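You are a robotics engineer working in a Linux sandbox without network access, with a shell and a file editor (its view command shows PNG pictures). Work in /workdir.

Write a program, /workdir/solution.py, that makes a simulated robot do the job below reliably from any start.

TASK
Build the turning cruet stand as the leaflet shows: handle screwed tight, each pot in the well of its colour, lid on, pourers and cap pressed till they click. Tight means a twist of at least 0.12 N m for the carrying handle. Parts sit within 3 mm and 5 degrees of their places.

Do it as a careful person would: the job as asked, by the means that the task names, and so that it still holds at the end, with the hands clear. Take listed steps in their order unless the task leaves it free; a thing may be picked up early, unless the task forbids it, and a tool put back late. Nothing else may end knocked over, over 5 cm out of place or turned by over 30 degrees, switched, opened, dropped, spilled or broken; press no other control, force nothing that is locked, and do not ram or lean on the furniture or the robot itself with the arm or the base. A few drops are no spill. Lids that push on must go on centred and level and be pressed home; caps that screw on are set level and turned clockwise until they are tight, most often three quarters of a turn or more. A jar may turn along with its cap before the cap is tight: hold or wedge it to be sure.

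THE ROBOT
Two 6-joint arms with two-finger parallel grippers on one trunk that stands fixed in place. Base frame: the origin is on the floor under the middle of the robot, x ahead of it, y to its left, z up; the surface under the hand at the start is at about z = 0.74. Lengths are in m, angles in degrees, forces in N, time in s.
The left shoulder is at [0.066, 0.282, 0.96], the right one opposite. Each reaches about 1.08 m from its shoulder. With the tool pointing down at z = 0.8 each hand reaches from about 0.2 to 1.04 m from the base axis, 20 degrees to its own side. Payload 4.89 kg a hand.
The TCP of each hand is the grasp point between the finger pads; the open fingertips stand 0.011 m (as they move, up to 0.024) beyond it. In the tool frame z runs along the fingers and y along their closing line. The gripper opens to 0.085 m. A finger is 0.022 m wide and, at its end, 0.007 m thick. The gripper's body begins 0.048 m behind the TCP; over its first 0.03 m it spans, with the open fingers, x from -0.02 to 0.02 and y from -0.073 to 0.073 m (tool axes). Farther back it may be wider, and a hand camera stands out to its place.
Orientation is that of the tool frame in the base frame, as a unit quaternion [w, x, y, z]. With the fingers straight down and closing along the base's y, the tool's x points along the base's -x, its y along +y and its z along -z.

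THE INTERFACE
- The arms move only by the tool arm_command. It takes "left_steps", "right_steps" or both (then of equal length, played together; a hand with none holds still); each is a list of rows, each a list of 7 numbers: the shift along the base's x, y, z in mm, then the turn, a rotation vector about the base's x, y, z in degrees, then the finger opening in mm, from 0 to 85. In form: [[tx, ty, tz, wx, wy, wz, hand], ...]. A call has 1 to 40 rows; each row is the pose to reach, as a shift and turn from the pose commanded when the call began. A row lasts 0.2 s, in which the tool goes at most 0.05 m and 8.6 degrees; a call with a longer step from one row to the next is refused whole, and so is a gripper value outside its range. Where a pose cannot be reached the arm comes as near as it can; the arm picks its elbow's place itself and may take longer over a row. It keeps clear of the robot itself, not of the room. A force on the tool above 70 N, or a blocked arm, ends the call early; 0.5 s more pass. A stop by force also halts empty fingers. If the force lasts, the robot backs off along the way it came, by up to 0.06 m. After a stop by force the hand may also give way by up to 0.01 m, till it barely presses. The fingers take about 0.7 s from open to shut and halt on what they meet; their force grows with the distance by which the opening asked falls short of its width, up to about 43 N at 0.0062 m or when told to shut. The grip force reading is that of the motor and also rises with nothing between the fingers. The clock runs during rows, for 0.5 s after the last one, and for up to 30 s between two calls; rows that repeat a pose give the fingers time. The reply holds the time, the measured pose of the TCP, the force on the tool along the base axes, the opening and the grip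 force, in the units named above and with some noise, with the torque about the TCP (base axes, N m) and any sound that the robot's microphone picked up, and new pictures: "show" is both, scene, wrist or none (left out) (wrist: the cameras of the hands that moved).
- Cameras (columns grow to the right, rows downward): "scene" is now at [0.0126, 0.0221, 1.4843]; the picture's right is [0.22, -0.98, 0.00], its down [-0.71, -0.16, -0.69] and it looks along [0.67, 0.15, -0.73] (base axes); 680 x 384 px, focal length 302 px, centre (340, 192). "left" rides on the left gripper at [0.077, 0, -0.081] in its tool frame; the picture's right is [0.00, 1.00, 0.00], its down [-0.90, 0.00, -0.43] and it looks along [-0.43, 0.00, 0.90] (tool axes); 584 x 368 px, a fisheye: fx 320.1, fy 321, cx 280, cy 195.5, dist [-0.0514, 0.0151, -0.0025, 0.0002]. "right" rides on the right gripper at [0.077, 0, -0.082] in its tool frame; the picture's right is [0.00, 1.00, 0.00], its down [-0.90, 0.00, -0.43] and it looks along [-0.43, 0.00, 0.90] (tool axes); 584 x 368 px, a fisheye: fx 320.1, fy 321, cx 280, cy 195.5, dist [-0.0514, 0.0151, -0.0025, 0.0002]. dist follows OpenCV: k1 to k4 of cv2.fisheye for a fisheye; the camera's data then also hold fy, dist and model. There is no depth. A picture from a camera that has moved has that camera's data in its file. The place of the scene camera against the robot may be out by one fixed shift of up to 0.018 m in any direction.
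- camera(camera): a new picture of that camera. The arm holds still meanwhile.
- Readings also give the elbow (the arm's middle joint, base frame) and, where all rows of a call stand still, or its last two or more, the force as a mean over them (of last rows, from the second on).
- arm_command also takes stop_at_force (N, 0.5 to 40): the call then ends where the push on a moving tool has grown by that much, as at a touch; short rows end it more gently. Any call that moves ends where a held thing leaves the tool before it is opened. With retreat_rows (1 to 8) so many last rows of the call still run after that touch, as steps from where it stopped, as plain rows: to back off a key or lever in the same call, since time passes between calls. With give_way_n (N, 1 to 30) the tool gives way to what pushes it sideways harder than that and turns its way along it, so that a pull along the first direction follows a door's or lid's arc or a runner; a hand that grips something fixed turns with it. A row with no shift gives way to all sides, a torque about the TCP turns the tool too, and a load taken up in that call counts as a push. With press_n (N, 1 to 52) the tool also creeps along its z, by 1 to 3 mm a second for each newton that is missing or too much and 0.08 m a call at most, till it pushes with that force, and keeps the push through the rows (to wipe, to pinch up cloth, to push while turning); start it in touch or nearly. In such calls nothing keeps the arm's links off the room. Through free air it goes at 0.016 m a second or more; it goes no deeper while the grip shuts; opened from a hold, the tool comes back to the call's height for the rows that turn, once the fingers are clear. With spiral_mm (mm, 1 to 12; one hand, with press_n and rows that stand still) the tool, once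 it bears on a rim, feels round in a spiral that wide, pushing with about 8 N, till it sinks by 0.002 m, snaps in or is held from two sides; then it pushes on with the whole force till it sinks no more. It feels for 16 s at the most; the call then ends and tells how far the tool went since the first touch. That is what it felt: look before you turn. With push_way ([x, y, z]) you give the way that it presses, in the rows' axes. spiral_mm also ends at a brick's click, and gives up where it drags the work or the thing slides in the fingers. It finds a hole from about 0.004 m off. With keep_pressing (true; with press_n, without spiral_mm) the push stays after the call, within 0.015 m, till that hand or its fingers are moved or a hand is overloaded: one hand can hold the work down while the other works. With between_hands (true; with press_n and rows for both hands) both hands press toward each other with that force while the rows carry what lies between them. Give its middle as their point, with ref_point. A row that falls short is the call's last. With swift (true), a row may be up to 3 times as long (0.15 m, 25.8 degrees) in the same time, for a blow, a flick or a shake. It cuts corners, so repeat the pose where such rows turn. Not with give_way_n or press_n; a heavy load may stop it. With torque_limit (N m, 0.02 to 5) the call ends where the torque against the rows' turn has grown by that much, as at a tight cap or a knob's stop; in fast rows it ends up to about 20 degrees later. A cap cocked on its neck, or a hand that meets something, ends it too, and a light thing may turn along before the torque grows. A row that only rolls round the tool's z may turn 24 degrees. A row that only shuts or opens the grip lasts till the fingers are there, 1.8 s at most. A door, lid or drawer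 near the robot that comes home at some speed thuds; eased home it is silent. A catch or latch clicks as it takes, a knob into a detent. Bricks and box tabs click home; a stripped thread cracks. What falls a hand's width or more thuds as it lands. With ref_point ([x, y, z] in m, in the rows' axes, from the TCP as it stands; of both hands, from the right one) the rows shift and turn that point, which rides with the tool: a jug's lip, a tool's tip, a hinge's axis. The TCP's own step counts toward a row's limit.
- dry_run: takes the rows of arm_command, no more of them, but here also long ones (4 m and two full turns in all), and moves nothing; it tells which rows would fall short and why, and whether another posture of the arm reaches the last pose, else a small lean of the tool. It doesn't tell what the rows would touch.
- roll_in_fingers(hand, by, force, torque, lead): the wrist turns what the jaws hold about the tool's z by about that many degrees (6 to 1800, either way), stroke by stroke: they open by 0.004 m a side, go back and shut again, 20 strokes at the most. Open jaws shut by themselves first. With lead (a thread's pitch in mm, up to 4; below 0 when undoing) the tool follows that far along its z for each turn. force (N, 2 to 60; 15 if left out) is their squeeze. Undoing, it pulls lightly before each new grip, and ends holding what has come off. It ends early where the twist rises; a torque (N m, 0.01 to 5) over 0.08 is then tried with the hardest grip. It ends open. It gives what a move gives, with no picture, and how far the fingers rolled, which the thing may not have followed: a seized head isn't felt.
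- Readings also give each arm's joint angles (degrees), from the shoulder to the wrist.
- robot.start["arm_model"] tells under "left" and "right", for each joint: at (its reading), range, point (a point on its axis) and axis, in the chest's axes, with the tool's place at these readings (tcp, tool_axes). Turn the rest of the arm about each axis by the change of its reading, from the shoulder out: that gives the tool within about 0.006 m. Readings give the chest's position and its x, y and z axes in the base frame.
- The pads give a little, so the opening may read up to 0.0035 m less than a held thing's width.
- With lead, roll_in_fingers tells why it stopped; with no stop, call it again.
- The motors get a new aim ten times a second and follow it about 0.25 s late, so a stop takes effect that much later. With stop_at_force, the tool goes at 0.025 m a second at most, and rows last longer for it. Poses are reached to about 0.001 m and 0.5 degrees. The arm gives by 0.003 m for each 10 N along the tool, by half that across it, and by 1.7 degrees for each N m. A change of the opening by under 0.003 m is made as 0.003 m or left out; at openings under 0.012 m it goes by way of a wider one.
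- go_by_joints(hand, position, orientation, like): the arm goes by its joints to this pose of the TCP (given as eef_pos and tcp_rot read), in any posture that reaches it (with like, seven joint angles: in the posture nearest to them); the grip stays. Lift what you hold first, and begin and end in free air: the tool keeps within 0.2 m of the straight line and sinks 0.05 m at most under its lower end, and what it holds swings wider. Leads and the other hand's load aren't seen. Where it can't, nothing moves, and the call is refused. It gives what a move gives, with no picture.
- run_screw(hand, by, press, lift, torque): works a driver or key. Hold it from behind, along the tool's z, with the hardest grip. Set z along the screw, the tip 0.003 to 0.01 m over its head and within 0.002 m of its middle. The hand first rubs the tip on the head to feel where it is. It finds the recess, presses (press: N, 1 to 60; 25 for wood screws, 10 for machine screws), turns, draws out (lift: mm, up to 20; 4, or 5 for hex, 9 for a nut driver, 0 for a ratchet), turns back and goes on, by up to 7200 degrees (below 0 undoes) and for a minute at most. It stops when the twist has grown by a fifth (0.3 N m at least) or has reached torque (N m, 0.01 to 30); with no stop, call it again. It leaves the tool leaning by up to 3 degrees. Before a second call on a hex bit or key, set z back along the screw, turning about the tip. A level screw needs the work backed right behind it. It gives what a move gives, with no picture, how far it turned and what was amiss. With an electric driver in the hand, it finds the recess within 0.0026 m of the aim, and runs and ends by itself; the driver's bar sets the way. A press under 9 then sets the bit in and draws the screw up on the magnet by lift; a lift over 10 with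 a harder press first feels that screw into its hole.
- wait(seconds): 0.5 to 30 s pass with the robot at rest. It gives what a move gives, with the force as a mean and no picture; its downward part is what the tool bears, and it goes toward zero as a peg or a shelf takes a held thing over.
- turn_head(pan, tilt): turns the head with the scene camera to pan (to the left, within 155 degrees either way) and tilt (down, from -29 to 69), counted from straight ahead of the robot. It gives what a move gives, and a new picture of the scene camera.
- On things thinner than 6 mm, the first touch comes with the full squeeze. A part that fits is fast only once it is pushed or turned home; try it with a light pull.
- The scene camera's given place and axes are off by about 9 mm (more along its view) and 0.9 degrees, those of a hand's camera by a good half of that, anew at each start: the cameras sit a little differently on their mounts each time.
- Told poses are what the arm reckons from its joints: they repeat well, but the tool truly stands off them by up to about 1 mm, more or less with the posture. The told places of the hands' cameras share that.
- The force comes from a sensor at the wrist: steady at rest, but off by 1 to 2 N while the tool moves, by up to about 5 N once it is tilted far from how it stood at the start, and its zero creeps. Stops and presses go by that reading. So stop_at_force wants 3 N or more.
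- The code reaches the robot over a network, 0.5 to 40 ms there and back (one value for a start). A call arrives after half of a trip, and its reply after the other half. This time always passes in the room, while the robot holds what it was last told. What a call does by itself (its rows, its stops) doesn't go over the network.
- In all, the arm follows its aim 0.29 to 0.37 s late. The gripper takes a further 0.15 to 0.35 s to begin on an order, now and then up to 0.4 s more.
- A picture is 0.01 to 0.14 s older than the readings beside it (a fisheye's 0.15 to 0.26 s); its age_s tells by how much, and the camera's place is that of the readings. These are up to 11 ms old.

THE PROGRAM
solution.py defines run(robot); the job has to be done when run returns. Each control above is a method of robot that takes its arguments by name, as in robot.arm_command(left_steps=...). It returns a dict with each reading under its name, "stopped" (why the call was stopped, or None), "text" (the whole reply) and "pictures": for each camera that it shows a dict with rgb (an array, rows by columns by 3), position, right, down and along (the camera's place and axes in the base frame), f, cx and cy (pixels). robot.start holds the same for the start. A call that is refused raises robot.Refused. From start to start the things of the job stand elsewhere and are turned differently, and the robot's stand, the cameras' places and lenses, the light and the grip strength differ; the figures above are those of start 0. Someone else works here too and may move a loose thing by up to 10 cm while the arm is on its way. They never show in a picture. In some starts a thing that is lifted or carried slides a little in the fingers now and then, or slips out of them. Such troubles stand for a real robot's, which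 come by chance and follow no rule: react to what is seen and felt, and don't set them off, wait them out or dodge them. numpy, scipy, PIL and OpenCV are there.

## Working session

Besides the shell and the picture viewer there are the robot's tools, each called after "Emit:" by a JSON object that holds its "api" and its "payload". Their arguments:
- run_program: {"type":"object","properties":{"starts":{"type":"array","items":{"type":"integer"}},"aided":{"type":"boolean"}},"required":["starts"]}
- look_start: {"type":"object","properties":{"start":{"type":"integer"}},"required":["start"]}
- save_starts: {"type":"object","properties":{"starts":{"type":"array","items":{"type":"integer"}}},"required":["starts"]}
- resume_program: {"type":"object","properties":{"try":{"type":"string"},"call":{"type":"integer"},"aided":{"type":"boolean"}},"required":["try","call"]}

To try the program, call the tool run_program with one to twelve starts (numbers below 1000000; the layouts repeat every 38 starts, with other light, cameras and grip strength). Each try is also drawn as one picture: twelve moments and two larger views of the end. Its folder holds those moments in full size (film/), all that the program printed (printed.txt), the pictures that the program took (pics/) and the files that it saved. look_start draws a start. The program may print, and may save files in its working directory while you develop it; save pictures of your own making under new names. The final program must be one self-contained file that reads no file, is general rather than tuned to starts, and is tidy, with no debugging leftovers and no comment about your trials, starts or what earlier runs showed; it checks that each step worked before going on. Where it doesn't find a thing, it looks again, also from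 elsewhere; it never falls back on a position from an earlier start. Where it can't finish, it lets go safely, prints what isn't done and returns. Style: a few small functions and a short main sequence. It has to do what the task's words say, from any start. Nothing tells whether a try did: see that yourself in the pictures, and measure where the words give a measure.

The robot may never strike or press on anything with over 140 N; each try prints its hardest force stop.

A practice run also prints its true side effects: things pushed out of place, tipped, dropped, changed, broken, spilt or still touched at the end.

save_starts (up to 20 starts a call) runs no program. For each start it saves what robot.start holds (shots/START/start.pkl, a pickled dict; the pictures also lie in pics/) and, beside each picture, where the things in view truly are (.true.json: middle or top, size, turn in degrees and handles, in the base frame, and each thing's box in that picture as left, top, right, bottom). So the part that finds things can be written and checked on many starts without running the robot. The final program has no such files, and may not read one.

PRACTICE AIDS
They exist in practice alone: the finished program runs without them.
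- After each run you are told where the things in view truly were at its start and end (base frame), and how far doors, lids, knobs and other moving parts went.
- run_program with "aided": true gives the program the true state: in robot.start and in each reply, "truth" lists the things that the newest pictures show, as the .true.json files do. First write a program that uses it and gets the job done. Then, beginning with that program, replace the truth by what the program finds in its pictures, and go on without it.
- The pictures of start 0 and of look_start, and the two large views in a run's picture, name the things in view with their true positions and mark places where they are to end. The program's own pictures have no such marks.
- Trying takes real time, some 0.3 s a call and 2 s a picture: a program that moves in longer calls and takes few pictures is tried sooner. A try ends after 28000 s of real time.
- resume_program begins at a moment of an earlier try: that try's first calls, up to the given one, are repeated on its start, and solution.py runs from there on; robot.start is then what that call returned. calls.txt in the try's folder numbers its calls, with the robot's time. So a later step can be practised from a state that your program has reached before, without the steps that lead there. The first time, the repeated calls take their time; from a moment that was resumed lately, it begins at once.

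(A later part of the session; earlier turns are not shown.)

View /workdir/runs/002_start1/pics/000_scene.png

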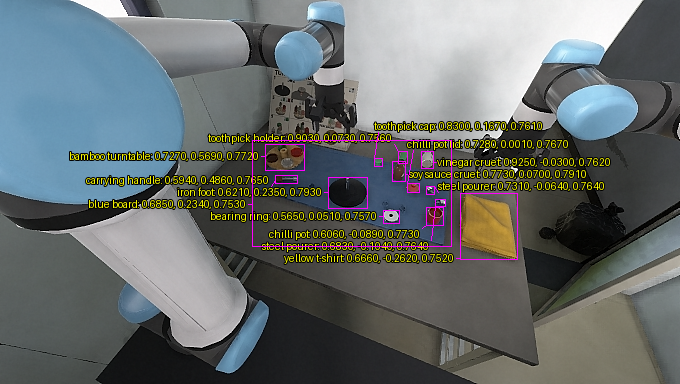

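View /workdir/runs/002_start1/pics/000_left.png

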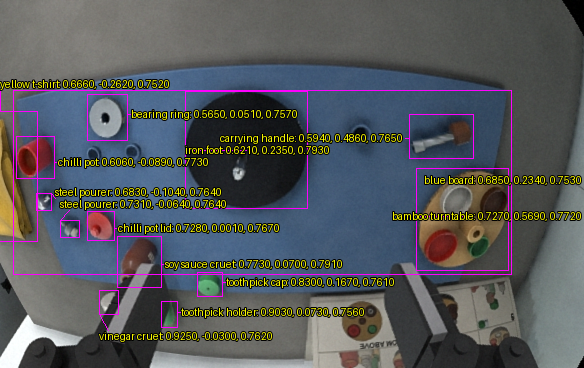

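```bash
cd /workdir; cat > tab.py <<'E'
import json,glob,sys,os
from collections import defaultdict
D=defaultdict(list)
for s in range(38):
    if not os.path.exists(f'shots/{s}'): continue
    seen={}
    for c in ['scene','left','right']:
        for t in json.load(open(f'shots/{s}/pics/000_{c}.true.json'))['things']:
            seen[(t['name'],tuple(t['centre']))]=t
    for (n,c),t in seen.items(): D[n].append((s,t))
for n,l in D.items():
    print(n)
    for s,t in l:
        print('  ',s,t['centre'],t.get('size'),t.get('yaw'),t.get('tilt'),t.get('foot_top_z'), {k:v for k,v in t.items() if k not in ('name','centre','size','yaw','tilt','foot_top_z','box','corners','own_corners','neck','lies_open')})
E
python3 tab.py
```

```text
iron foot
   0 [0.729, 0.167, 0.793] [0.15, 0.15, 0.081] 88.0 0 [0.752, 0.833] {}
   1 [0.621, 0.235, 0.793] [0.15, 0.15, 0.081] -61.0 0 [0.752, 0.833] {}
   2 [0.774, 0.119, 0.793] [0.15, 0.15, 0.081] -90.0 0 [0.752, 0.833] {}
   3 [0.726, 0.284, 0.793] [0.15, 0.15, 0.081] -2.0 0 [0.752, 0.833] {}
   4 [0.721, 0.165, 0.793] [0.15, 0.15, 0.081] 7.0 0 [0.752, 0.833] {}
   5 [0.717, 0.149, 0.793] [0.15, 0.15, 0.081] -90.0 0 [0.752, 0.833] {}
   6 [0.775, 0.038, 0.793] [0.15, 0.15, 0.081] -90.0 0 [0.752, 0.833] {}
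   7 [0.749, 0.125, 0.793] [0.15, 0.15, 0.081] 89.0 0 [0.752, 0.833] {}
   8 [0.65, 0.089, 0.793] [0.15, 0.15, 0.081] -89.0 0 [0.752, 0.833] {}
   9 [0.74, 0.138, 0.793] [0.15, 0.15, 0.081] 138.0 0 [0.752, 0.833] {}
   10 [0.725, 0.088, 0.793] [0.15, 0.15, 0.081] -90.0 0 [0.752, 0.833] {}
   11 [0.774, 0.104, 0.793] [0.15, 0.15, 0.081] -90.0 0 [0.752, 0.833] {}
   12 [0.746, 0.09, 0.793] [0.15, 0.15, 0.081] -30.0 0 [0.752, 0.833] {}
   13 [0.783, 0.022, 0.793] [0.15, 0.15, 0.081] 12.0 0 [0.752, 0.833] {}
   14 [0.674, 0.157, 0.793] [0.15, 0.15, 0.081] 8.0 0 [0.752, 0.833] {}
   15 [0.788, 0.022, 0.793] [0.15, 0.15, 0.081] -90.0 0 [0.752, 0.833] {}
   16 [0.882, 0.068, 0.791] [0.15, 0.15, 0.081] -73.0 8 [0.737, 0.844] {}
   17 [0.655, 0.069, 0.793] [0.15, 0.15, 0.081] 167.0 0 [0.752, 0.833] {}
   18 [0.725, 0.188, 0.793] [0.15, 0.15, 0.081] -90.0 0 [0.752, 0.833] {}
   19 [0.667, 0.152, 0.793] [0.15, 0.15, 0.081] 93.0 0 [0.752, 0.833] {}
bearing ring
   0 [0.585, 0.251, 0.757] [0.052, 0.052, 0.01] 156.0 0 [0.752, 0.762] {}
   1 [0.565, 0.051, 0.757] [0.052, 0.052, 0.01] 66.0 0 [0.752, 0.762] {}
   2 [0.565, -0.027, 0.754] [0.052, 0.052, 0.01] -112.0 22 [0.737, 0.771] {}
   3 [0.572, 0.299, 0.757] [0.052, 0.052, 0.01] -91.0 0 [0.752, 0.762] {}
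   4 [0.518, 0.289, 0.755] [0.052, 0.052, 0.01] 112.0 23 [0.737, 0.773] {}
   5 [0.572, 0.172, 0.757] [0.052, 0.052, 0.01] 25.0 0 [0.752, 0.762] {}
   6 [0.913, -0.076, 0.757] [0.052, 0.052, 0.01] -98.0 0 [0.752, 0.762] {}
   7 [0.621, 0.058, 0.757] [0.052, 0.052, 0.01] 63.0 0 [0.752, 0.762] {}
   8 [0.53, 0.084, 0.757] [0.052, 0.052, 0.01] 5.0 0 [0.752, 0.762] {}
   9 [0.577, 0.127, 0.757] [0.052, 0.052, 0.01] -128.0 0 [0.752, 0.762] {}
   10 [0.518, -0.091, 0.754] [0.052, 0.052, 0.01] -130.0 22 [0.736, 0.773] {}
   11 [0.623, 0.178, 0.757] [0.052, 0.052, 0.01] -26.0 0 [0.752, 0.762] {}
   12 [0.535, 0.184, 0.757] [0.052, 0.052, 0.01] 72.0 0 [0.752, 0.762] {}
   13 [0.576, 0.08, 0.757] [0.052, 0.052, 0.01] 131.0 0 [0.752, 0.762] {}
   14 [0.537, 0.207, 0.757] [0.052, 0.052, 0.01] 16.0 0 [0.752, 0.762] {}
   15 [0.584, -0.055, 0.757] [0.052, 0.052, 0.01] 171.0 0 [0.752, 0.762] {}
   16 [0.64, 0.073, 0.757] [0.052, 0.052, 0.01] -93.0 0 [0.752, 0.762] {}
   17 [0.477, 0.195, 0.757] [0.052, 0.052, 0.01] 82.0 0 [0.752, 0.762] {}
   18 [0.59, 0.248, 0.757] [0.052, 0.052, 0.01] -90.0 0 [0.752, 0.762] {}
   19 [0.53, 0.222, 0.757] [0.052, 0.052, 0.01] 94.0 0 [0.752, 0.762] {}
bamboo turntable
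   0 [0.662, 0.481, 0.772] [0.172, 0.172, 0.04] -180.0 0 [0.752, 0.791] {}
   1 [0.727, 0.569, 0.772] [0.172, 0.172, 0.04] -94.0 0 [0.752, 0.791] {}
   2 [0.786, 0.442, 0.772] [0.172, 0.172, 0.04] 118.0 0 [0.752, 0.791] {}
   3 [0.747, 0.576, 0.772] [0.172, 0.172, 0.04] -174.0 0 [0.752, 0.791] {}
   4 [0.755, 0.443, 0.772] [0.172, 0.172, 0.04] -90.0 0 [0.752, 0.791] {}
   5 [0.727, 0.443, 0.772] [0.172, 0.172, 0.04] 11.0 0 [0.752, 0.791] {}
   6 [0.71, 0.339, 0.772] [0.172, 0.172, 0.04] -157.0 0 [0.752, 0.791] {}
   7 [0.769, 0.408, 0.772] [0.172, 0.172, 0.04] 169.0 0 [0.752, 0.791] {}
   8 [0.646, 0.399, 0.772] [0.172, 0.172, 0.04] -166.0 0 [0.752, 0.791] {}
   9 [0.691, 0.405, 0.772] [0.172, 0.172, 0.04] 102.0 0 [0.752, 0.791] {}
   10 [0.758, 0.328, 0.772] [0.172, 0.172, 0.04] 101.0 0 [0.752, 0.791] {}
   11 [0.76, 0.356, 0.772] [0.172, 0.172, 0.04] 104.0 0 [0.752, 0.791] {}
   12 [0.712, 0.331, 0.772] [0.172, 0.172, 0.04] -25.0 0 [0.752, 0.791] {}
   13 [0.736, 0.27, 0.772] [0.172, 0.172, 0.04] 76.0 0 [0.752, 0.791] {}
   14 [0.65, 0.466, 0.772] [0.172, 0.172, 0.04] 140.0 0 [0.752, 0.791] {}
   15 [0.689, 0.261, 0.772] [0.172, 0.172, 0.04] 59.0 0 [0.752, 0.791] {}
   16 [0.683, 0.411, 0.772] [0.172, 0.172, 0.04] 119.0 0 [0.752, 0.791] {}
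   17 [0.679, 0.319, 0.772] [0.172, 0.172, 0.04] -2.0 0 [0.752, 0.791] {}
   18 [0.707, 0.5, 0.772] [0.172, 0.172, 0.04] -144.0 0 [0.752, 0.791] {}
   19 [0.609, 0.48, 0.772] [0.172, 0.172, 0.04] -10.0 0 [0.752, 0.791] {}
soy sauce cruet
   0 [0.795, -0.115, 0.791] [0.044, 0.044, 0.078] 27.0 0 [0.752, 0.83] {}
   1 [0.773, 0.07, 0.791] [0.044, 0.044, 0.078] 175.0 0 [0.752, 0.83] {}
   2 [0.768, -0.137, 0.791] [0.044, 0.044, 0.078] -30.0 0 [0.752, 0.83] {}
   3 [0.685, -0.063, 0.791] [0.044, 0.044, 0.078] 18.0 0 [0.752, 0.83] {}
   4 [0.932, -0.036, 0.762] [0.044, 0.044, 0.078] 93.0 90 [0.731, 0.792] {}
   5 [0.823, 0.014, 0.791] [0.044, 0.044, 0.078] -52.0 0 [0.752, 0.83] {}
   6 [0.588, -0.125, 0.791] [0.044, 0.044, 0.078] 0.0 0 [0.752, 0.83] {}
   7 [0.898, -0.331, 0.762] [0.044, 0.044, 0.078] 9.0 90 [0.731, 0.792] {}
   8 [0.742, -0.273, 0.791] [0.044, 0.044, 0.078] 92.0 0 [0.752, 0.83] {}
   9 [0.604, -0.088, 0.791] [0.044, 0.044, 0.078] -95.0 0 [0.752, 0.83] {}
   10 [0.945, -0.276, 0.762] [0.044, 0.044, 0.078] 70.0 90 [0.732, 0.792] {}
   11 [0.695, -0.229, 0.791] [0.044, 0.044, 0.078] -170.0 0 [0.752, 0.83] {}
   12 [0.934, -0.075, 0.762] [0.044, 0.044, 0.078] -89.0 90 [0.731, 0.792] {}
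   13 [0.66, -0.307, 0.791] [0.044, 0.044, 0.078] -85.0 0 [0.752, 0.83] {}
   14 [0.576, -0.161, 0.791] [0.044, 0.044, 0.078] -38.0 0 [0.752, 0.83] {}
   15 [0.781, -0.163, 0.791] [0.044, 0.044, 0.078] 38.0 0 [0.752, 0.83] {}
   16 [0.816, -0.263, 0.791] [0.044, 0.044, 0.078] -25.0 0 [0.752, 0.83] {}
   17 [0.797, 0.052, 0.791] [0.044, 0.044, 0.078] 90.0 0 [0.752, 0.83] {}
   18 [0.81, 0.068, 0.791] [0.044, 0.044, 0.078] 82.0 0 [0.752, 0.83] {}
   19 [0.726, 0.027, 0.791] [0.044, 0.044, 0.078] 154.0 0 [0.752, 0.83] {}
vinegar cruet
   0 [0.863, -0.018, 0.762] [0.044, 0.044, 0.078] 88.0 90 [0.735, 0.789] {}
   1 [0.925, -0.03, 0.762] [0.044, 0.044, 0.078] -86.0 90 [0.733, 0.791] {}
   2 [0.689, -0.223, 0.791] [0.044, 0.044, 0.078] 22.0 0 [0.752, 0.83] {}
   3 [0.91, -0.059, 0.762] [0.044, 0.044, 0.078] -92.0 90 [0.731, 0.792] {}
   4 [0.74, -0.119, 0.791] [0.044, 0.044, 0.078] 82.0 0 [0.752, 0.83] {}
   5 [0.65, -0.162, 0.791] [0.044, 0.044, 0.078] -132.0 0 [0.752, 0.83] {}
   6 [0.902, 0.004, 0.791] [0.044, 0.044, 0.078] -111.0 0 [0.752, 0.83] {}
   7 [0.738, 0.005, 0.791] [0.044, 0.044, 0.078] 172.0 0 [0.752, 0.83] {}
   8 [0.778, 0.01, 0.791] [0.044, 0.044, 0.078] 165.0 0 [0.752, 0.83] {}
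   9 [0.576, 0.03, 0.791] [0.044, 0.044, 0.078] -65.0 0 [0.752, 0.83] {}
   10 [0.771, -0.115, 0.791] [0.044, 0.044, 0.078] 2.0 0 [0.752, 0.83] {}
   11 [0.9, -0.103, 0.791] [0.044, 0.044, 0.078] -159.0 0 [0.752, 0.83] {}
   12 [0.932, -0.153, 0.762] [0.044, 0.044, 0.078] 90.0 90 [0.736, 0.787] {}
   13 [0.455, -0.113, 0.762] [0.044, 0.044, 0.078] 88.0 90 [0.731, 0.792] {}
   14 [0.644, 0.021, 0.791] [0.044, 0.044, 0.078] -92.0 0 [0.752, 0.83] {}
   15 [0.6, -0.221, 0.791] [0.044, 0.044, 0.078] -118.0 0 [0.752, 0.83] {}
   16 [0.722, -0.132, 0.791] [0.044, 0.044, 0.078] 140.0 0 [0.752, 0.83] {}
   17 [0.615, -0.148, 0.791] [0.044, 0.044, 0.078] -35.0 0 [0.752, 0.83] {}
   18 [0.926, -0.024, 0.762] [0.044, 0.044, 0.078] -89.0 90 [0.732, 0.793] {}
   19 [0.874, 0.033, 0.762] [0.044, 0.044, 0.078] 85.0 90 [0.736, 0.787] {}
chilli pot
   0 [0.709, -0.131, 0.773] [0.048, 0.048, 0.042] 21.0 0 [0.752, 0.794] {}
   1 [0.606, -0.089, 0.773] [0.048, 0.048, 0.042] -131.0 0 [0.752, 0.794] {}
   2 [0.661, -0.136, 0.773] [0.048, 0.048, 0.042] 28.0 0 [0.752, 0.794] {}
   3 [0.803, 0.132, 0.773] [0.048, 0.048, 0.042] 176.0 0 [0.752, 0.794] {}
   4 [0.733, -0.003, 0.773] [0.048, 0.048, 0.042] 51.0 0 [0.752, 0.794] {}
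   5 [0.747, -0.236, 0.768] [0.048, 0.048, 0.042] 48.0 25 [0.735, 0.801] {}
   6 [0.904, -0.282, 0.773] [0.048, 0.048, 0.042] -11.0 0 [0.752, 0.794] {}
   7 [0.88, 0.01, 0.773] [0.048, 0.048, 0.042] 138.0 0 [0.752, 0.794] {}
   8 [0.81, -0.14, 0.768] [0.048, 0.048, 0.042] -15.0 23 [0.737, 0.799] {}
   9 [0.695, -0.077, 0.773] [0.048, 0.048, 0.042] -167.0 0 [0.752, 0.794] {}
   10 [0.687, -0.054, 0.773] [0.048, 0.048, 0.042] 70.0 0 [0.752, 0.794] {}
   11 [0.849, -0.279, 0.769] [0.048, 0.048, 0.042] -120.0 27 [0.735, 0.802] {}
   12 [0.846, -0.304, 0.767] [0.048, 0.048, 0.042] 11.0 19 [0.738, 0.796] {}
   13 [0.836, -0.122, 0.773] [0.048, 0.048, 0.042] -152.0 0 [0.752, 0.794] {}
   14 [0.781, -0.16, 0.773] [0.048, 0.048, 0.042] 147.0 0 [0.752, 0.794] {}
   15 [0.88, -0.32, 0.768] [0.048, 0.048, 0.042] 36.0 25 [0.735, 0.801] {}
   16 [0.646, -0.253, 0.773] [0.048, 0.048, 0.042] -77.0 0 [0.752, 0.794] {}
   17 [0.762, -0.279, 0.773] [0.048, 0.048, 0.042] 47.0 0 [0.752, 0.794] {}
   18 [0.722, -0.138, 0.773] [0.048, 0.048, 0.042] 178.0 0 [0.752, 0.794] {}
   19 [0.462, 0.003, 0.769] [0.048, 0.048, 0.042] -127.0 28 [0.734, 0.803] {}
chilli pot lid
   0 [0.664, 0.015, 0.767] [0.048, 0.048, 0.03] 171.0 0 [0.752, 0.782] {}
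   1 [0.728, 0.001, 0.767] [0.048, 0.048, 0.03] -180.0 0 [0.752, 0.782] {}
   2 [0.927, -0.02, 0.761] [0.048, 0.048, 0.03] 146.0 29 [0.732, 0.79] {}
   3 [0.572, 0.22, 0.767] [0.048, 0.048, 0.03] -150.0 0 [0.752, 0.782] {}
   4 [0.54, 0.012, 0.767] [0.048, 0.048, 0.03] 159.0 0 [0.752, 0.782] {}
   5 [0.849, 0.176, 0.767] [0.048, 0.048, 0.03] -55.0 0 [0.752, 0.782] {}
   6 [0.735, -0.199, 0.767] [0.048, 0.048, 0.03] -141.0 0 [0.752, 0.782] {}
   7 [0.612, -0.054, 0.767] [0.048, 0.048, 0.03] -3.0 0 [0.752, 0.782] {}
   8 [0.718, -0.167, 0.767] [0.048, 0.048, 0.03] 38.0 0 [0.752, 0.782] {}
   9 [0.682, -0.222, 0.767] [0.048, 0.048, 0.03] -4.0 0 [0.752, 0.782] {}
   10 [0.745, -0.27, 0.767] [0.048, 0.048, 0.03] -74.0 0 [0.752, 0.782] {}
   11 [0.75, -0.144, 0.767] [0.048, 0.048, 0.03] -147.0 0 [0.752, 0.782] {}
   12 [0.665, -0.261, 0.767] [0.048, 0.048, 0.03] -166.0 0 [0.752, 0.782] {}
   13 [0.724, -0.346, 0.761] [0.048, 0.048, 0.03] 2.0 30 [0.736, 0.787] {}
   14 [0.67, -0.108, 0.767] [0.048, 0.048, 0.03] -6.0 0 [0.752, 0.782] {}
   15 [0.648, -0.142, 0.767] [0.048, 0.048, 0.03] -59.0 0 [0.752, 0.782] {}
   16 [0.547, -0.059, 0.767] [0.048, 0.048, 0.03] -53.0 0 [0.752, 0.782] {}
   17 [0.764, -0.203, 0.767] [0.048, 0.048, 0.03] 6.0 0 [0.752, 0.782] {}
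   18 [0.664, 0.033, 0.767] [0.048, 0.048, 0.03] -115.0 0 [0.752, 0.782] {}
   19 [0.645, 0.021, 0.767] [0.048, 0.048, 0.03] -71.0 0 [0.752, 0.782] {}
toothpick holder
   0 [0.63, -0.128, 0.781] [0.032, 0.032, 0.059] -3.0 0 [0.752, 0.811] {}
   1 [0.903, 0.073, 0.756] [0.032, 0.032, 0.059] -91.0 90 [0.733, 0.778] {}
   2 [0.894, 0.156, 0.781] [0.032, 0.032, 0.059] 11.0 0 [0.752, 0.811] {}
   3 [0.712, 0.121, 0.781] [0.032, 0.032, 0.059] -25.0 0 [0.752, 0.811] {}
   4 [0.838, 0.198, 0.781] [0.032, 0.032, 0.059] -172.0 0 [0.752, 0.811] {}
   5 [0.733, -0.005, 0.781] [0.032, 0.032, 0.059] 157.0 0 [0.752, 0.811] {}
   6 [0.647, -0.182, 0.781] [0.032, 0.032, 0.059] 12.0 0 [0.752, 0.811] {}
   7 [0.76, -0.187, 0.781] [0.032, 0.032, 0.059] -89.0 0 [0.752, 0.811] {}
   8 [0.842, 0.163, 0.756] [0.032, 0.032, 0.059] 95.0 90 [0.736, 0.776] {}
   9 [0.839, -0.325, 0.756] [0.032, 0.032, 0.059] -4.0 90 [0.733, 0.778] {}
   10 [0.535, 0.194, 0.781] [0.032, 0.032, 0.059] 92.0 0 [0.752, 0.811] {}
   11 [0.618, -0.08, 0.781] [0.032, 0.032, 0.059] 144.0 0 [0.752, 0.811] {}
   12 [0.574, -0.016, 0.781] [0.032, 0.032, 0.059] 121.0 0 [0.752, 0.811] {}
   13 [0.631, -0.245, 0.781] [0.032, 0.032, 0.059] 74.0 0 [0.752, 0.811] {}
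   14 [0.727, -0.02, 0.781] [0.032, 0.032, 0.059] -29.0 0 [0.752, 0.811] {}
   15 [0.747, -0.233, 0.781] [0.032, 0.032, 0.059] 75.0 0 [0.752, 0.811] {}
   16 [0.624, -0.02, 0.781] [0.032, 0.032, 0.059] 74.0 0 [0.752, 0.811] {}
   17 [0.642, -0.219, 0.781] [0.032, 0.032, 0.059] 158.0 0 [0.752, 0.811] {}
   18 [0.633, -0.087, 0.781] [0.032, 0.032, 0.059] -86.0 0 [0.752, 0.811] {}
   19 [0.601, -0.162, 0.781] [0.032, 0.032, 0.059] 77.0 0 [0.752, 0.811] {}
carrying handle
   0 [0.484, 0.417, 0.765] [0.03, 0.03, 0.084] -10.0 84 [0.746, 0.784] {}
   1 [0.594, 0.486, 0.765] [0.03, 0.03, 0.084] -69.0 84 [0.746, 0.784] {}
   2 [0.61, 0.252, 0.765] [0.03, 0.03, 0.084] 139.0 84 [0.741, 0.789] {}
   3 [0.579, 0.46, 0.765] [0.03, 0.03, 0.084] -166.0 84 [0.746, 0.784] {}
   4 [0.62, 0.428, 0.765] [0.03, 0.03, 0.084] 45.0 84 [0.741, 0.789] {}
   5 [0.585, 0.408, 0.765] [0.03, 0.03, 0.084] -38.0 84 [0.741, 0.789] {}
   6 [0.655, 0.178, 0.794] [0.03, 0.03, 0.084] -90.0 0 [0.752, 0.836] {}
   7 [0.622, 0.293, 0.765] [0.03, 0.03, 0.084] 57.0 84 [0.746, 0.784] {}
   8 [0.45, 0.254, 0.761] [0.03, 0.03, 0.084] 177.0 73 [0.734, 0.787] {}
   9 [0.566, 0.225, 0.765] [0.03, 0.03, 0.084] 174.0 84 [0.741, 0.789] {}
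   10 [0.601, 0.332, 0.765] [0.03, 0.03, 0.084] -174.0 84 [0.741, 0.789] {}
   11 [0.606, 0.249, 0.765] [0.03, 0.03, 0.084] 37.0 84 [0.746, 0.784] {}
   12 [0.547, 0.3, 0.765] [0.03, 0.03, 0.084] 30.0 84 [0.746, 0.784] {}
   13 [0.577, 0.203, 0.765] [0.03, 0.03, 0.084] 149.0 84 [0.741, 0.789] {}
   14 [0.486, 0.316, 0.765] [0.03, 0.03, 0.084] 78.0 84 [0.741, 0.789] {}
   15 [0.514, 0.21, 0.761] [0.03, 0.03, 0.084] 168.0 73 [0.732, 0.79] {}
   16 [0.576, 0.251, 0.765] [0.03, 0.03, 0.084] 1.0 84 [0.746, 0.784] {}
   17 [0.539, 0.282, 0.765] [0.03, 0.03, 0.084] -163.0 84 [0.746, 0.784] {}
   18 [0.576, 0.339, 0.765] [0.03, 0.03, 0.084] -82.0 84 [0.746, 0.784] {}
   19 [0.555, 0.328, 0.794] [0.03, 0.03, 0.084] -90.0 0 [0.752, 0.836] {}
steel pourer
   0 [0.584, 0.173, 0.764] [0.025, 0.025, 0.036] -35.0 90 [0.752, 0.777] {}
   0 [0.564, -0.056, 0.764] [0.025, 0.025, 0.036] 6.0 90 [0.752, 0.777] {}
   1 [0.731, -0.064, 0.764] [0.025, 0.025, 0.036] -148.0 90 [0.752, 0.777] {}
   1 [0.683, -0.104, 0.764] [0.025, 0.025, 0.036] 13.0 90 [0.752, 0.777] {}
   2 [0.886, -0.172, 0.765] [0.025, 0.025, 0.036] -65.0 90 [0.747, 0.782] {}
   2 [0.889, 0.075, 0.765] [0.025, 0.025, 0.036] 133.0 90 [0.748, 0.781] {}
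   3 [0.667, 0.038, 0.764] [0.025, 0.025, 0.036] 5.0 90 [0.752, 0.777] {}
   3 [0.862, -0.13, 0.752] [0.025, 0.025, 0.036] 56.0 90 [0.738, 0.767] {}
   4 [0.626, -0.125, 0.765] [0.025, 0.025, 0.036] -134.0 90 [0.748, 0.781] {}
   4 [0.57, -0.04, 0.765] [0.025, 0.025, 0.036] 59.0 90 [0.749, 0.78] {}
   5 [0.821, -0.102, 0.764] [0.025, 0.025, 0.036] -31.0 90 [0.75, 0.779] {}
   5 [0.729, -0.109, 0.765] [0.025, 0.025, 0.036] -59.0 90 [0.75, 0.779] {}
   6 [0.664, -0.002, 0.764] [0.025, 0.025, 0.036] 170.0 90 [0.75, 0.779] {}
   6 [0.913, -0.14, 0.764] [0.025, 0.025, 0.036] -124.0 90 [0.75, 0.779] {}
   7 [0.706, -0.23, 0.764] [0.025, 0.025, 0.036] 4.0 90 [0.752, 0.777] {}
   7 [0.829, -0.138, 0.764] [0.025, 0.025, 0.036] 6.0 90 [0.752, 0.777] {}
   8 [0.496, -0.079, 0.764] [0.025, 0.025, 0.036] 27.0 90 [0.752, 0.777] {}
   8 [0.631, -0.162, 0.764] [0.025, 0.025, 0.036] -44.0 90 [0.752, 0.777] {}
   9 [0.74, -0.226, 0.764] [0.025, 0.025, 0.036] 180.0 90 [0.75, 0.779] {}
   9 [0.627, -0.158, 0.765] [0.025, 0.025, 0.036] 111.0 90 [0.747, 0.782] {}
   10 [0.846, -0.164, 0.765] [0.025, 0.025, 0.036] -178.0 90 [0.748, 0.781] {}
   10 [0.749, -0.052, 0.765] [0.025, 0.025, 0.036] 130.0 90 [0.748, 0.781] {}
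   11 [0.63, 0.035, 0.764] [0.025, 0.025, 0.036] 2.0 90 [0.752, 0.777] {}
   11 [0.816, 0.002, 0.764] [0.025, 0.025, 0.036] 60.0 90 [0.752, 0.777] {}
   12 [0.789, -0.132, 0.764] [0.025, 0.025, 0.036] -65.0 90 [0.752, 0.777] {}
   12 [0.642, -0.087, 0.764] [0.025, 0.025, 0.036] 61.0 90 [0.752, 0.777] {}
   13 [0.588, -0.065, 0.764] [0.025, 0.025, 0.036] 33.0 90 [0.75, 0.779] {}
   13 [0.674, -0.16, 0.765] [0.025, 0.025, 0.036] 12.0 90 [0.747, 0.782] {}
   14 [0.917, -0.018, 0.753] [0.025, 0.025, 0.036] -26.0 90 [0.738, 0.767] {}
   14 [0.761, -0.219, 0.764] [0.025, 0.025, 0.036] 2.0 90 [0.75, 0.779] {}
   15 [0.449, -0.086, 0.753] [0.025, 0.025, 0.036] -56.0 90 [0.735, 0.77] {}
   15 [0.783, -0.409, 0.753] [0.025, 0.025, 0.036] 93.0 90 [0.738, 0.767] {}
   16 [0.73, -0.313, 0.751] [0.025, 0.025, 0.036] -110.0 119 [0.727, 0.775] {}
   16 [0.611, -0.079, 0.764] [0.025, 0.025, 0.036] 50.0 90 [0.752, 0.777] {}
   17 [0.537, 0.203, 0.764] [0.025, 0.025, 0.036] -27.0 90 [0.752, 0.777] {}
   17 [0.531, -0.048, 0.764] [0.025, 0.025, 0.036] -57.0 90 [0.752, 0.777] {}
   18 [0.51, 0.291, 0.752] [0.025, 0.025, 0.036] 90.0 90 [0.74, 0.765] {}
   18 [0.584, 0.166, 0.764] [0.025, 0.025, 0.036] -41.0 90 [0.752, 0.777] {}
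   19 [0.697, -0.16, 0.764] [0.025, 0.025, 0.036] 2.0 90 [0.752, 0.777] {}
   19 [0.792, 0.14, 0.764] [0.025, 0.025, 0.036] 37.0 90 [0.752, 0.777] {}
toothpick cap
   0 [0.566, 0.111, 0.761] [0.034, 0.034, 0.019] -17.0 0 [0.752, 0.771] {}
   1 [0.83, 0.167, 0.761] [0.034, 0.034, 0.019] -81.0 0 [0.752, 0.771] {}
   2 [0.653, 0.166, 0.761] [0.034, 0.034, 0.019] 73.0 0 [0.752, 0.771] {}
   3 [0.905, 0.212, 0.749] [0.034, 0.034, 0.019] 142.0 180 [0.74, 0.759] {}
   4 [0.664, 0.029, 0.761] [0.034, 0.034, 0.019] -170.0 0 [0.752, 0.771] {}
   5 [0.588, 0.053, 0.761] [0.034, 0.034, 0.019] 80.0 0 [0.752, 0.771] {}
   6 [0.827, -0.199, 0.761] [0.034, 0.034, 0.019] 120.0 0 [0.752, 0.771] {}
   7 [0.672, -0.17, 0.761] [0.034, 0.034, 0.019] 156.0 0 [0.752, 0.771] {}
   8 [0.466, 0.185, 0.761] [0.034, 0.034, 0.019] 34.0 0 [0.752, 0.771] {}
   9 [0.874, -0.054, 0.757] [0.034, 0.034, 0.019] -10.0 35 [0.739, 0.776] {}
   10 [0.915, -0.118, 0.749] [0.034, 0.034, 0.019] -85.0 180 [0.74, 0.759] {}
   11 [0.742, -0.017, 0.761] [0.034, 0.034, 0.019] -170.0 0 [0.752, 0.771] {}
   12 [0.593, 0.062, 0.761] [0.034, 0.034, 0.019] -70.0 0 [0.752, 0.771] {}
   13 [0.726, -0.238, 0.761] [0.034, 0.034, 0.019] 156.0 0 [0.752, 0.771] {}
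   14 [0.495, -0.02, 0.761] [0.034, 0.034, 0.019] 70.0 0 [0.752, 0.771] {}
   15 [0.651, 0.036, 0.761] [0.034, 0.034, 0.019] -165.0 0 [0.752, 0.771] {}
   16 [0.72, -0.026, 0.761] [0.034, 0.034, 0.019] 15.0 0 [0.752, 0.771] {}
   17 [0.429, -0.098, 0.749] [0.034, 0.034, 0.019] -96.0 180 [0.74, 0.759] {}
   18 [0.536, -0.004, 0.761] [0.034, 0.034, 0.019] 93.0 0 [0.752, 0.771] {}
   19 [0.6, -0.063, 0.761] [0.034, 0.034, 0.019] -18.0 0 [0.752, 0.771] {}
yellow t-shirt
   0 [0.616, -0.262, 0.752] None None None None {'top_z': 0.779}
   1 [0.666, -0.262, 0.752] None None None None {'top_z': 0.779}
   2 [0.716, -0.362, 0.752] None None None None {'top_z': 0.779}
   3 [0.666, -0.262, 0.752] None None None None {'top_z': 0.779}
   4 [0.666, -0.312, 0.752] None None None None {'top_z': 0.779}
   5 [0.666, -0.362, 0.752] None None None None {'top_z': 0.779}
   6 [0.716, -0.462, 0.752] None None None None {'top_z': 0.779}
   7 [0.716, -0.412, 0.752] None None None None {'top_z': 0.779}
   8 [0.616, -0.411, 0.752] None None None None {'top_z': 0.779}
   9 [0.666, -0.412, 0.752] None None None None {'top_z': 0.779}
   10 [0.666, -0.412, 0.752] None None None None {'top_z': 0.779}
   11 [0.716, -0.412, 0.752] None None None None {'top_z': 0.779}
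   12 [0.666, -0.412, 0.752] None None None None {'top_z': 0.779}
   13 [0.666, -0.462, 0.752] None None None None {'top_z': 0.779}
   14 [0.616, -0.362, 0.752] None None None None {'top_z': 0.779}
   15 [0.666, -0.461, 0.752] None None None None {'top_z': 0.779}
   16 [0.666, -0.411, 0.752] None None None None {'top_z': 0.779}
   17 [0.616, -0.412, 0.752] None None None None {'top_z': 0.779}
   18 [0.666, -0.312, 0.752] None None None None {'top_z': 0.779}
   19 [0.616, -0.312, 0.752] None None None None {'top_z': 0.779}
blue board
   0 [0.628, 0.205, 0.753] [0.74, 0.34, 0.026] -90.0 0 [0.74, 0.766] {}
   1 [0.685, 0.234, 0.753] [0.74, 0.34, 0.026] -90.0 0 [0.74, 0.766] {}
   2 [0.744, 0.12, 0.753] [0.74, 0.34, 0.026] -90.0 0 [0.74, 0.766] {}
   3 [0.675, 0.236, 0.753] [0.74, 0.34, 0.026] -91.0 0 [0.74, 0.766] {}
   4 [0.695, 0.188, 0.753] [0.74, 0.34, 0.026] -90.0 0 [0.74, 0.766] {}
   5 [0.687, 0.15, 0.753] [0.74, 0.34, 0.026] -90.0 0 [0.74, 0.766] {}
   6 [0.745, 0.038, 0.753] [0.74, 0.34, 0.026] -90.0 0 [0.74, 0.766] {}
   7 [0.732, 0.106, 0.753] [0.74, 0.34, 0.026] -88.0 0 [0.74, 0.766] {}
   8 [0.62, 0.089, 0.753] [0.74, 0.34, 0.026] -89.0 0 [0.74, 0.766] {}
   9 [0.695, 0.088, 0.753] [0.74, 0.34, 0.026] -90.0 0 [0.74, 0.766] {}
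   10 [0.695, 0.088, 0.753] [0.74, 0.34, 0.026] -90.0 0 [0.74, 0.766] {}
   11 [0.744, 0.104, 0.753] [0.74, 0.34, 0.026] -90.0 0 [0.74, 0.766] {}
   12 [0.695, 0.088, 0.753] [0.74, 0.34, 0.026] -90.0 0 [0.74, 0.766] {}
   13 [0.695, 0.038, 0.753] [0.74, 0.34, 0.026] -90.0 0 [0.74, 0.766] {}
   14 [0.631, 0.154, 0.753] [0.74, 0.34, 0.026] -91.0 0 [0.74, 0.766] {}
   15 [0.695, 0.038, 0.753] [0.74, 0.34, 0.026] -90.0 0 [0.74, 0.766] {}
   16 [0.695, 0.088, 0.753] [0.74, 0.34, 0.026] -90.0 0 [0.74, 0.766] {}
   17 [0.645, 0.088, 0.753] [0.74, 0.34, 0.026] -90.0 0 [0.74, 0.766] {}
   18 [0.695, 0.188, 0.753] [0.74, 0.34, 0.026] -90.0 0 [0.74, 0.766] {}
   19 [0.645, 0.188, 0.753] [0.74, 0.34, 0.026] -90.0 0 [0.74, 0.766] {}
cruet stand leaflet
   0 [0.918, 0.54, 0.873] [0.42, 0.193, 0.265] -90.0 0 [0.74, 1.005] {}
   3 [0.969, 0.538, 0.873] [0.42, 0.193, 0.265] -90.0 0 [0.74, 1.005] {}
   14 [0.919, 0.438, 0.873] [0.42, 0.193, 0.265] -90.0 0 [0.74, 1.005] {}
   17 [0.919, 0.388, 0.873] [0.42, 0.193, 0.265] -90.0 0 [0.74, 1.005] {}
```

Emit:
{"api": "save_starts", "payload": {"starts": [20,21,22,23,24,25,26,27,28,29,30,31,32,33,34,35,36,37]}}

```text
shots/20: start.pkl, pics/000_scene.true.json, pics/000_right.true.json, pics/000_left.true.json
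shots/21: start.pkl, pics/000_scene.true.json, pics/000_right.true.json, pics/000_left.true.json
shots/22: start.pkl, pics/000_scene.true.json, pics/000_right.true.json, pics/000_left.true.json
shots/23: start.pkl, pics/000_scene.true.json, pics/000_right.true.json, pics/000_left.true.json
shots/24: start.pkl, pics/000_scene.true.json, pics/000_right.true.json, pics/000_left.true.json
shots/25: start.pkl, pics/000_scene.true.json, pics/000_right.true.json, pics/000_left.true.json
shots/26: start.pkl, pics/000_scene.true.json, pics/000_right.true.json, pics/000_left.true.json
shots/27: start.pkl, pics/000_scene.true.json, pics/000_right.true.json, pics/000_left.true.json
shots/28: start.pkl, pics/000_scene.true.json, pics/000_right.true.json, pics/000_left.true.json
shots/29: start.pkl, pics/000_scene.true.json, pics/000_right.true.json, pics/000_left.true.json
shots/30: start.pkl, pics/000_scene.true.json, pics/000_right.true.json, pics/000_left.true.json
shots/31: start.pkl, pics/000_scene.true.json, pics/000_right.true.json, pics/000_left.true.json
shots/32: start.pkl, pics/000_scene.true.json, pics/000_right.true.json, pics/000_left.true.json
shots/33: start.pkl, pics/000_scene.true.json, pics/000_right.true.json, pics/000_left.true.json
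shots/34: start.pkl, pics/000_scene.true.json, pics/000_right.true.json, pics/000_left.true.json
shots/35: start.pkl, pics/000_scene.true.json, pics/000_right.true.json, pics/000_left.true.json
shots/36: start.pkl, pics/000_scene.true.json, pics/000_right.true.json, pics/000_left.true.json
shots/37: start.pkl, pics/000_scene.true.json, pics/000_right.true.json, pics/000_left.true.json
```

```bash
cd /workdir; cat > tab2.py <<'E'
import json,glob,sys,os
import numpy as np
norm={'iron foot':(0.793,0),'bearing ring':(.757,0),'bamboo turntable':(.772,0),'soy sauce cruet':(.791,0),'vinegar cruet':(.791,0),'chilli pot':(.773,0),'chilli pot lid':(.767,0),'toothpick holder':(.781,0),'carrying handle':(.765,84),'steel pourer':(.764,90),'toothpick cap':(.761,0)}
allp=[]
for s in range(38):
    seen={}
    for c in ['scene','left','right']:
        for t in json.load(open(f'shots/{s}/pics/000_{c}.true.json'))['things']:
            seen[(t['name'],tuple(t['centre']))]=t
    b=[t for t in seen.values() if t['name']=='blue board'][0]
    out=[]
    n=0
    for t in seen.values():
        if t['name'] in norm:
            n+=1
            allp.append((t['name'],t['centre']))
            z,ti=norm[t['name']]
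            if abs(t['centre'][2]-z)>.0015 or abs(t['tilt']-ti)>1: out.append(f"{t['name']}({t['centre'][0]},{t['centre'][1]},{t['centre'][2]} t{t['tilt']})")
    print(s,n,b['centre'][:2],b['yaw'],'; '.join(out), [t['name'] for t in seen.values() if t['name'] not in norm and t['name'] not in('blue board','yellow t-shirt','cruet stand leaflet')])
for n in norm:
    a=np.array([c for m,c in allp if m==n]);print(n,a.min(0),a.max(0))
E
python3 tab2.py
```

```text
0 12 [0.628, 0.205] -90.0 vinegar cruet(0.863,-0.018,0.762 t90) []
1 12 [0.685, 0.234] -90.0 vinegar cruet(0.925,-0.03,0.762 t90); toothpick holder(0.903,0.073,0.756 t90) []
2 12 [0.744, 0.12] -90.0 bearing ring(0.565,-0.027,0.754 t22); chilli pot lid(0.927,-0.02,0.761 t29) []
3 12 [0.675, 0.236] -91.0 vinegar cruet(0.91,-0.059,0.762 t90); steel pourer(0.862,-0.13,0.752 t90); toothpick cap(0.905,0.212,0.749 t180) []
4 12 [0.695, 0.188] -90.0 bearing ring(0.518,0.289,0.755 t23); soy sauce cruet(0.932,-0.036,0.762 t90) []
5 12 [0.687, 0.15] -90.0 chilli pot(0.747,-0.236,0.768 t25) []
6 12 [0.745, 0.038] -90.0 carrying handle(0.655,0.178,0.794 t0) []
7 12 [0.732, 0.106] -88.0 soy sauce cruet(0.898,-0.331,0.762 t90) []
8 12 [0.62, 0.089] -89.0 chilli pot(0.81,-0.14,0.768 t23); toothpick holder(0.842,0.163,0.756 t90); carrying handle(0.45,0.254,0.761 t73) []
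9 12 [0.695, 0.088] -90.0 toothpick holder(0.839,-0.325,0.756 t90); toothpick cap(0.874,-0.054,0.757 t35) []
10 12 [0.695, 0.088] -90.0 bearing ring(0.518,-0.091,0.754 t22); soy sauce cruet(0.945,-0.276,0.762 t90); toothpick cap(0.915,-0.118,0.749 t180) []
11 12 [0.744, 0.104] -90.0 chilli pot(0.849,-0.279,0.769 t27) []
12 12 [0.695, 0.088] -90.0 soy sauce cruet(0.934,-0.075,0.762 t90); vinegar cruet(0.932,-0.153,0.762 t90); chilli pot(0.846,-0.304,0.767 t19) []
13 12 [0.695, 0.038] -90.0 vinegar cruet(0.455,-0.113,0.762 t90); chilli pot lid(0.724,-0.346,0.761 t30) []
14 12 [0.631, 0.154] -91.0 steel pourer(0.917,-0.018,0.753 t90) []
15 12 [0.695, 0.038] -90.0 chilli pot(0.88,-0.32,0.768 t25); carrying handle(0.514,0.21,0.761 t73); steel pourer(0.449,-0.086,0.753 t90); steel pourer(0.783,-0.409,0.753 t90) []
16 12 [0.695, 0.088] -90.0 iron foot(0.882,0.068,0.791 t8); steel pourer(0.73,-0.313,0.751 t119) []
17 12 [0.645, 0.088] -90.0 toothpick cap(0.429,-0.098,0.749 t180) []
18 12 [0.695, 0.188] -90.0 vinegar cruet(0.926,-0.024,0.762 t90); steel pourer(0.51,0.291,0.752 t90) []
19 12 [0.645, 0.188] -90.0 vinegar cruet(0.874,0.033,0.762 t90); chilli pot(0.462,0.003,0.769 t28); carrying handle(0.555,0.328,0.794 t0) []
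20 12 [0.695, 0.088] -90.0 vinegar cruet(0.93,-0.055,0.762 t90); toothpick holder(0.483,-0.103,0.756 t90) []
21 12 [0.745, 0.138] -90.0 soy sauce cruet(0.514,-0.002,0.762 t90); toothpick holder(0.972,-0.191,0.756 t90) []
22 12 [0.793, 0.228] -90.0  []
23 12 [0.743, 0.219] -90.0  []
24 12 [0.645, 0.138] -90.0  []
25 12 [0.695, 0.138] -90.0 vinegar cruet(0.925,-0.092,0.762 t90); toothpick cap(0.511,-0.015,0.756 t25) []
26 12 [0.688, 0.227] -90.0  []
27 11 [0.695, 0.188] -90.0 vinegar cruet(0.862,-0.257,0.762 t90); toothpick holder(0.911,-0.066,0.756 t90) []
28 12 [0.745, 0.188] -90.0 chilli pot(0.934,0.052,0.767 t20); toothpick holder(0.957,0.125,0.756 t90); carrying handle(0.558,0.341,0.758 t95); steel pourer(0.788,-0.197,0.752 t90) []
29 12 [0.745, 0.138] -90.0 vinegar cruet(0.984,0.043,0.762 t90); chilli pot lid(0.77,-0.245,0.762 t32) []
30 12 [0.645, 0.238] -90.0 steel pourer(0.837,0.09,0.752 t90) []
31 12 [0.728, 0.169] -90.0 chilli pot(0.909,-0.154,0.769 t27); toothpick holder(0.949,-0.078,0.756 t90) []
32 12 [0.745, 0.038] -90.0 steel pourer(0.866,-0.345,0.752 t90) []
33 12 [0.636, 0.024] -90.0  []
34 12 [0.645, 0.088] -90.0 carrying handle(0.555,0.228,0.794 t0); toothpick cap(0.858,-0.011,0.749 t180) []
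35 12 [0.695, 0.138] -90.0 chilli pot(0.877,-0.058,0.769 t31); chilli pot lid(0.775,-0.246,0.761 t30); carrying handle(0.525,0.291,0.761 t72) []
36 12 [0.645, 0.238] -90.0 chilli pot lid(0.829,-0.14,0.761 t27) []
37 12 [0.695, 0.038] -90.0 chilli pot(0.877,-0.118,0.769 t32); chilli pot lid(0.88,-0.284,0.761 t28); toothpick holder(0.837,-0.349,0.769 t0) []
iron foot [ 0.621 -0.006  0.791] [0.882 0.284 0.793]
bearing ring [ 0.477 -0.091  0.754] [0.913 0.299 0.757]
bamboo turntable [0.608 0.261 0.772] [0.831 0.576 0.772]
soy sauce cruet [ 0.514 -0.345  0.762] [0.945 0.18  0.791]
vinegar cruet [ 0.455 -0.257  0.762] [0.984 0.17  0.791]
chilli pot [ 0.462 -0.331  0.767] [0.949 0.245 0.773]
chilli pot lid [ 0.499 -0.346  0.761] [0.949 0.22  0.767]
toothpick holder [ 0.483 -0.349  0.756] [0.972 0.198 0.781]
carrying handle [0.45  0.168 0.758] [0.679 0.486 0.794]
steel pourer [ 0.449 -0.409  0.751] [0.917 0.291 0.765]
toothpick cap [ 0.429 -0.238  0.749] [0.915 0.28  0.761]
```

```bash
mkdir -p /workdir/dev; cd /workdir; cat > dev/lib0.py <<'E'
import numpy as np, cv2, pickle
from scipy.spatial.transform import Rotation as Rot
DOWN = np.array([[-1.,0,0],[0,1,0],[0,0,-1]])
def Rz(d): return Rot.from_euler('z',d,degrees=True).as_matrix()
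def Ry(d): return Rot.from_euler('y',d,degrees=True).as_matrix()
def Rx(d): return Rot.from_euler('x',d,degrees=True).as_matrix()
def q2R(q): return Rot.from_quat([q[1],q[2],q[3],q[0]]).as_matrix()
CAM_P=np.array([0.077,0,-0.0815]); CAM_A=np.array([-0.431,0,0.902])
class Arm:
    def __init__(s,robot,name):
        s.r=robot; s.n=name; s.read(robot.start); s.cp=s.p.copy(); s.cR=s.R.copy(); s.g=min(85,s.gap*1000)
    def read(s,d):
        s.d=d
        s.p=np.array(d[s.n+'_eef_pos']); s.R=q2R(d[s.n+'_tcp_rot']); s.gap=d[s.n+'_finger_gap']; s.F=np.array(d[s.n+'_force'])
    def rows(s,p,R,g,v=0.045,w=8):
        dp=np.array(p)-s.cp; rv=Rot.from_matrix(R@s.cR.T).as_rotvec(degrees=True)
        n=max(1,int(np.ceil(max(np.linalg.norm(dp)/v,np.linalg.norm(rv)/w))))
        return [[*(dp*1000*k/n),*(rv*k/n),g] for k in range(1,n+1)]
    def go(s,p=None,R=None,g=None,v=0.045,w=8,hold=0,**kw):
        p=s.cp if p is None else np.array(p,float); R=s.cR if R is None else R
        if g is not None: s.g=g
        rows=s.rows(p,R,s.g,v,w); rows+= [rows[-1]]*hold
        assert len(rows)<=40
        d=s.r.arm_command(**{s.n+'_steps':[[float(x) for x in r] for r in rows]},**kw)
        s.read(d)
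        if d['stopped'] or kw.get('press_n'):
            print('stopped',d['stopped']); s.cp=s.p.copy(); s.cR=s.R.copy()
        else: s.cp=p.copy(); s.cR=R.copy()
        e=np.linalg.norm(s.p-p)
        if e>0.002: print('short',s.n,np.round(s.p-p,4))
        return d
    def look(s,target,dist,R):
        s.go(np.array(target)-R@(CAM_P+CAM_A*dist),R)
        return s.pic()
    def pic(s):
        return s.r.camera(camera=s.n)['pictures'][s.n]
E
cat > dev/m1.py <<'E'
def run(robot):
    L=Arm(robot,'left'); Rr=Arm(robot,'right')
    R=Ry(-30)@DOWN
    d=L.go(L.cp,R); print(d['text'])
    L.look([0.918,0.54,0.873],0.30,R)
    for y in (0.43,0.54,0.65):
        for z,x in ((0.93,0.955),(0.815,0.88)):
            L.look([x,y,z],0.185,R)
    L.go([0.65,0.4,0.95],DOWN)
    T={}
    for t in robot.start['truth']: T.setdefault(t['name'],t)
    print(robot.start['truth'])
    for n in ['bamboo turntable','carrying handle','bearing ring','iron foot','steel pourer','toothpick cap']:
        c=np.array(T[n]['centre'])
        L.look(c,0.19 if n in('iron foot','bamboo turntable') else 0.16,DOWN)
    L.go([0.65,0.45,1.05],DOWN)
    for n in ['chilli pot lid','toothpick holder','chilli pot','soy sauce cruet','vinegar cruet']:
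        c=np.array(T[n]['centre'])
        Rr.look(c,0.19,DOWN)
E
cat dev/lib0.py dev/m1.py > solution.py
```

```text
(no output)
```

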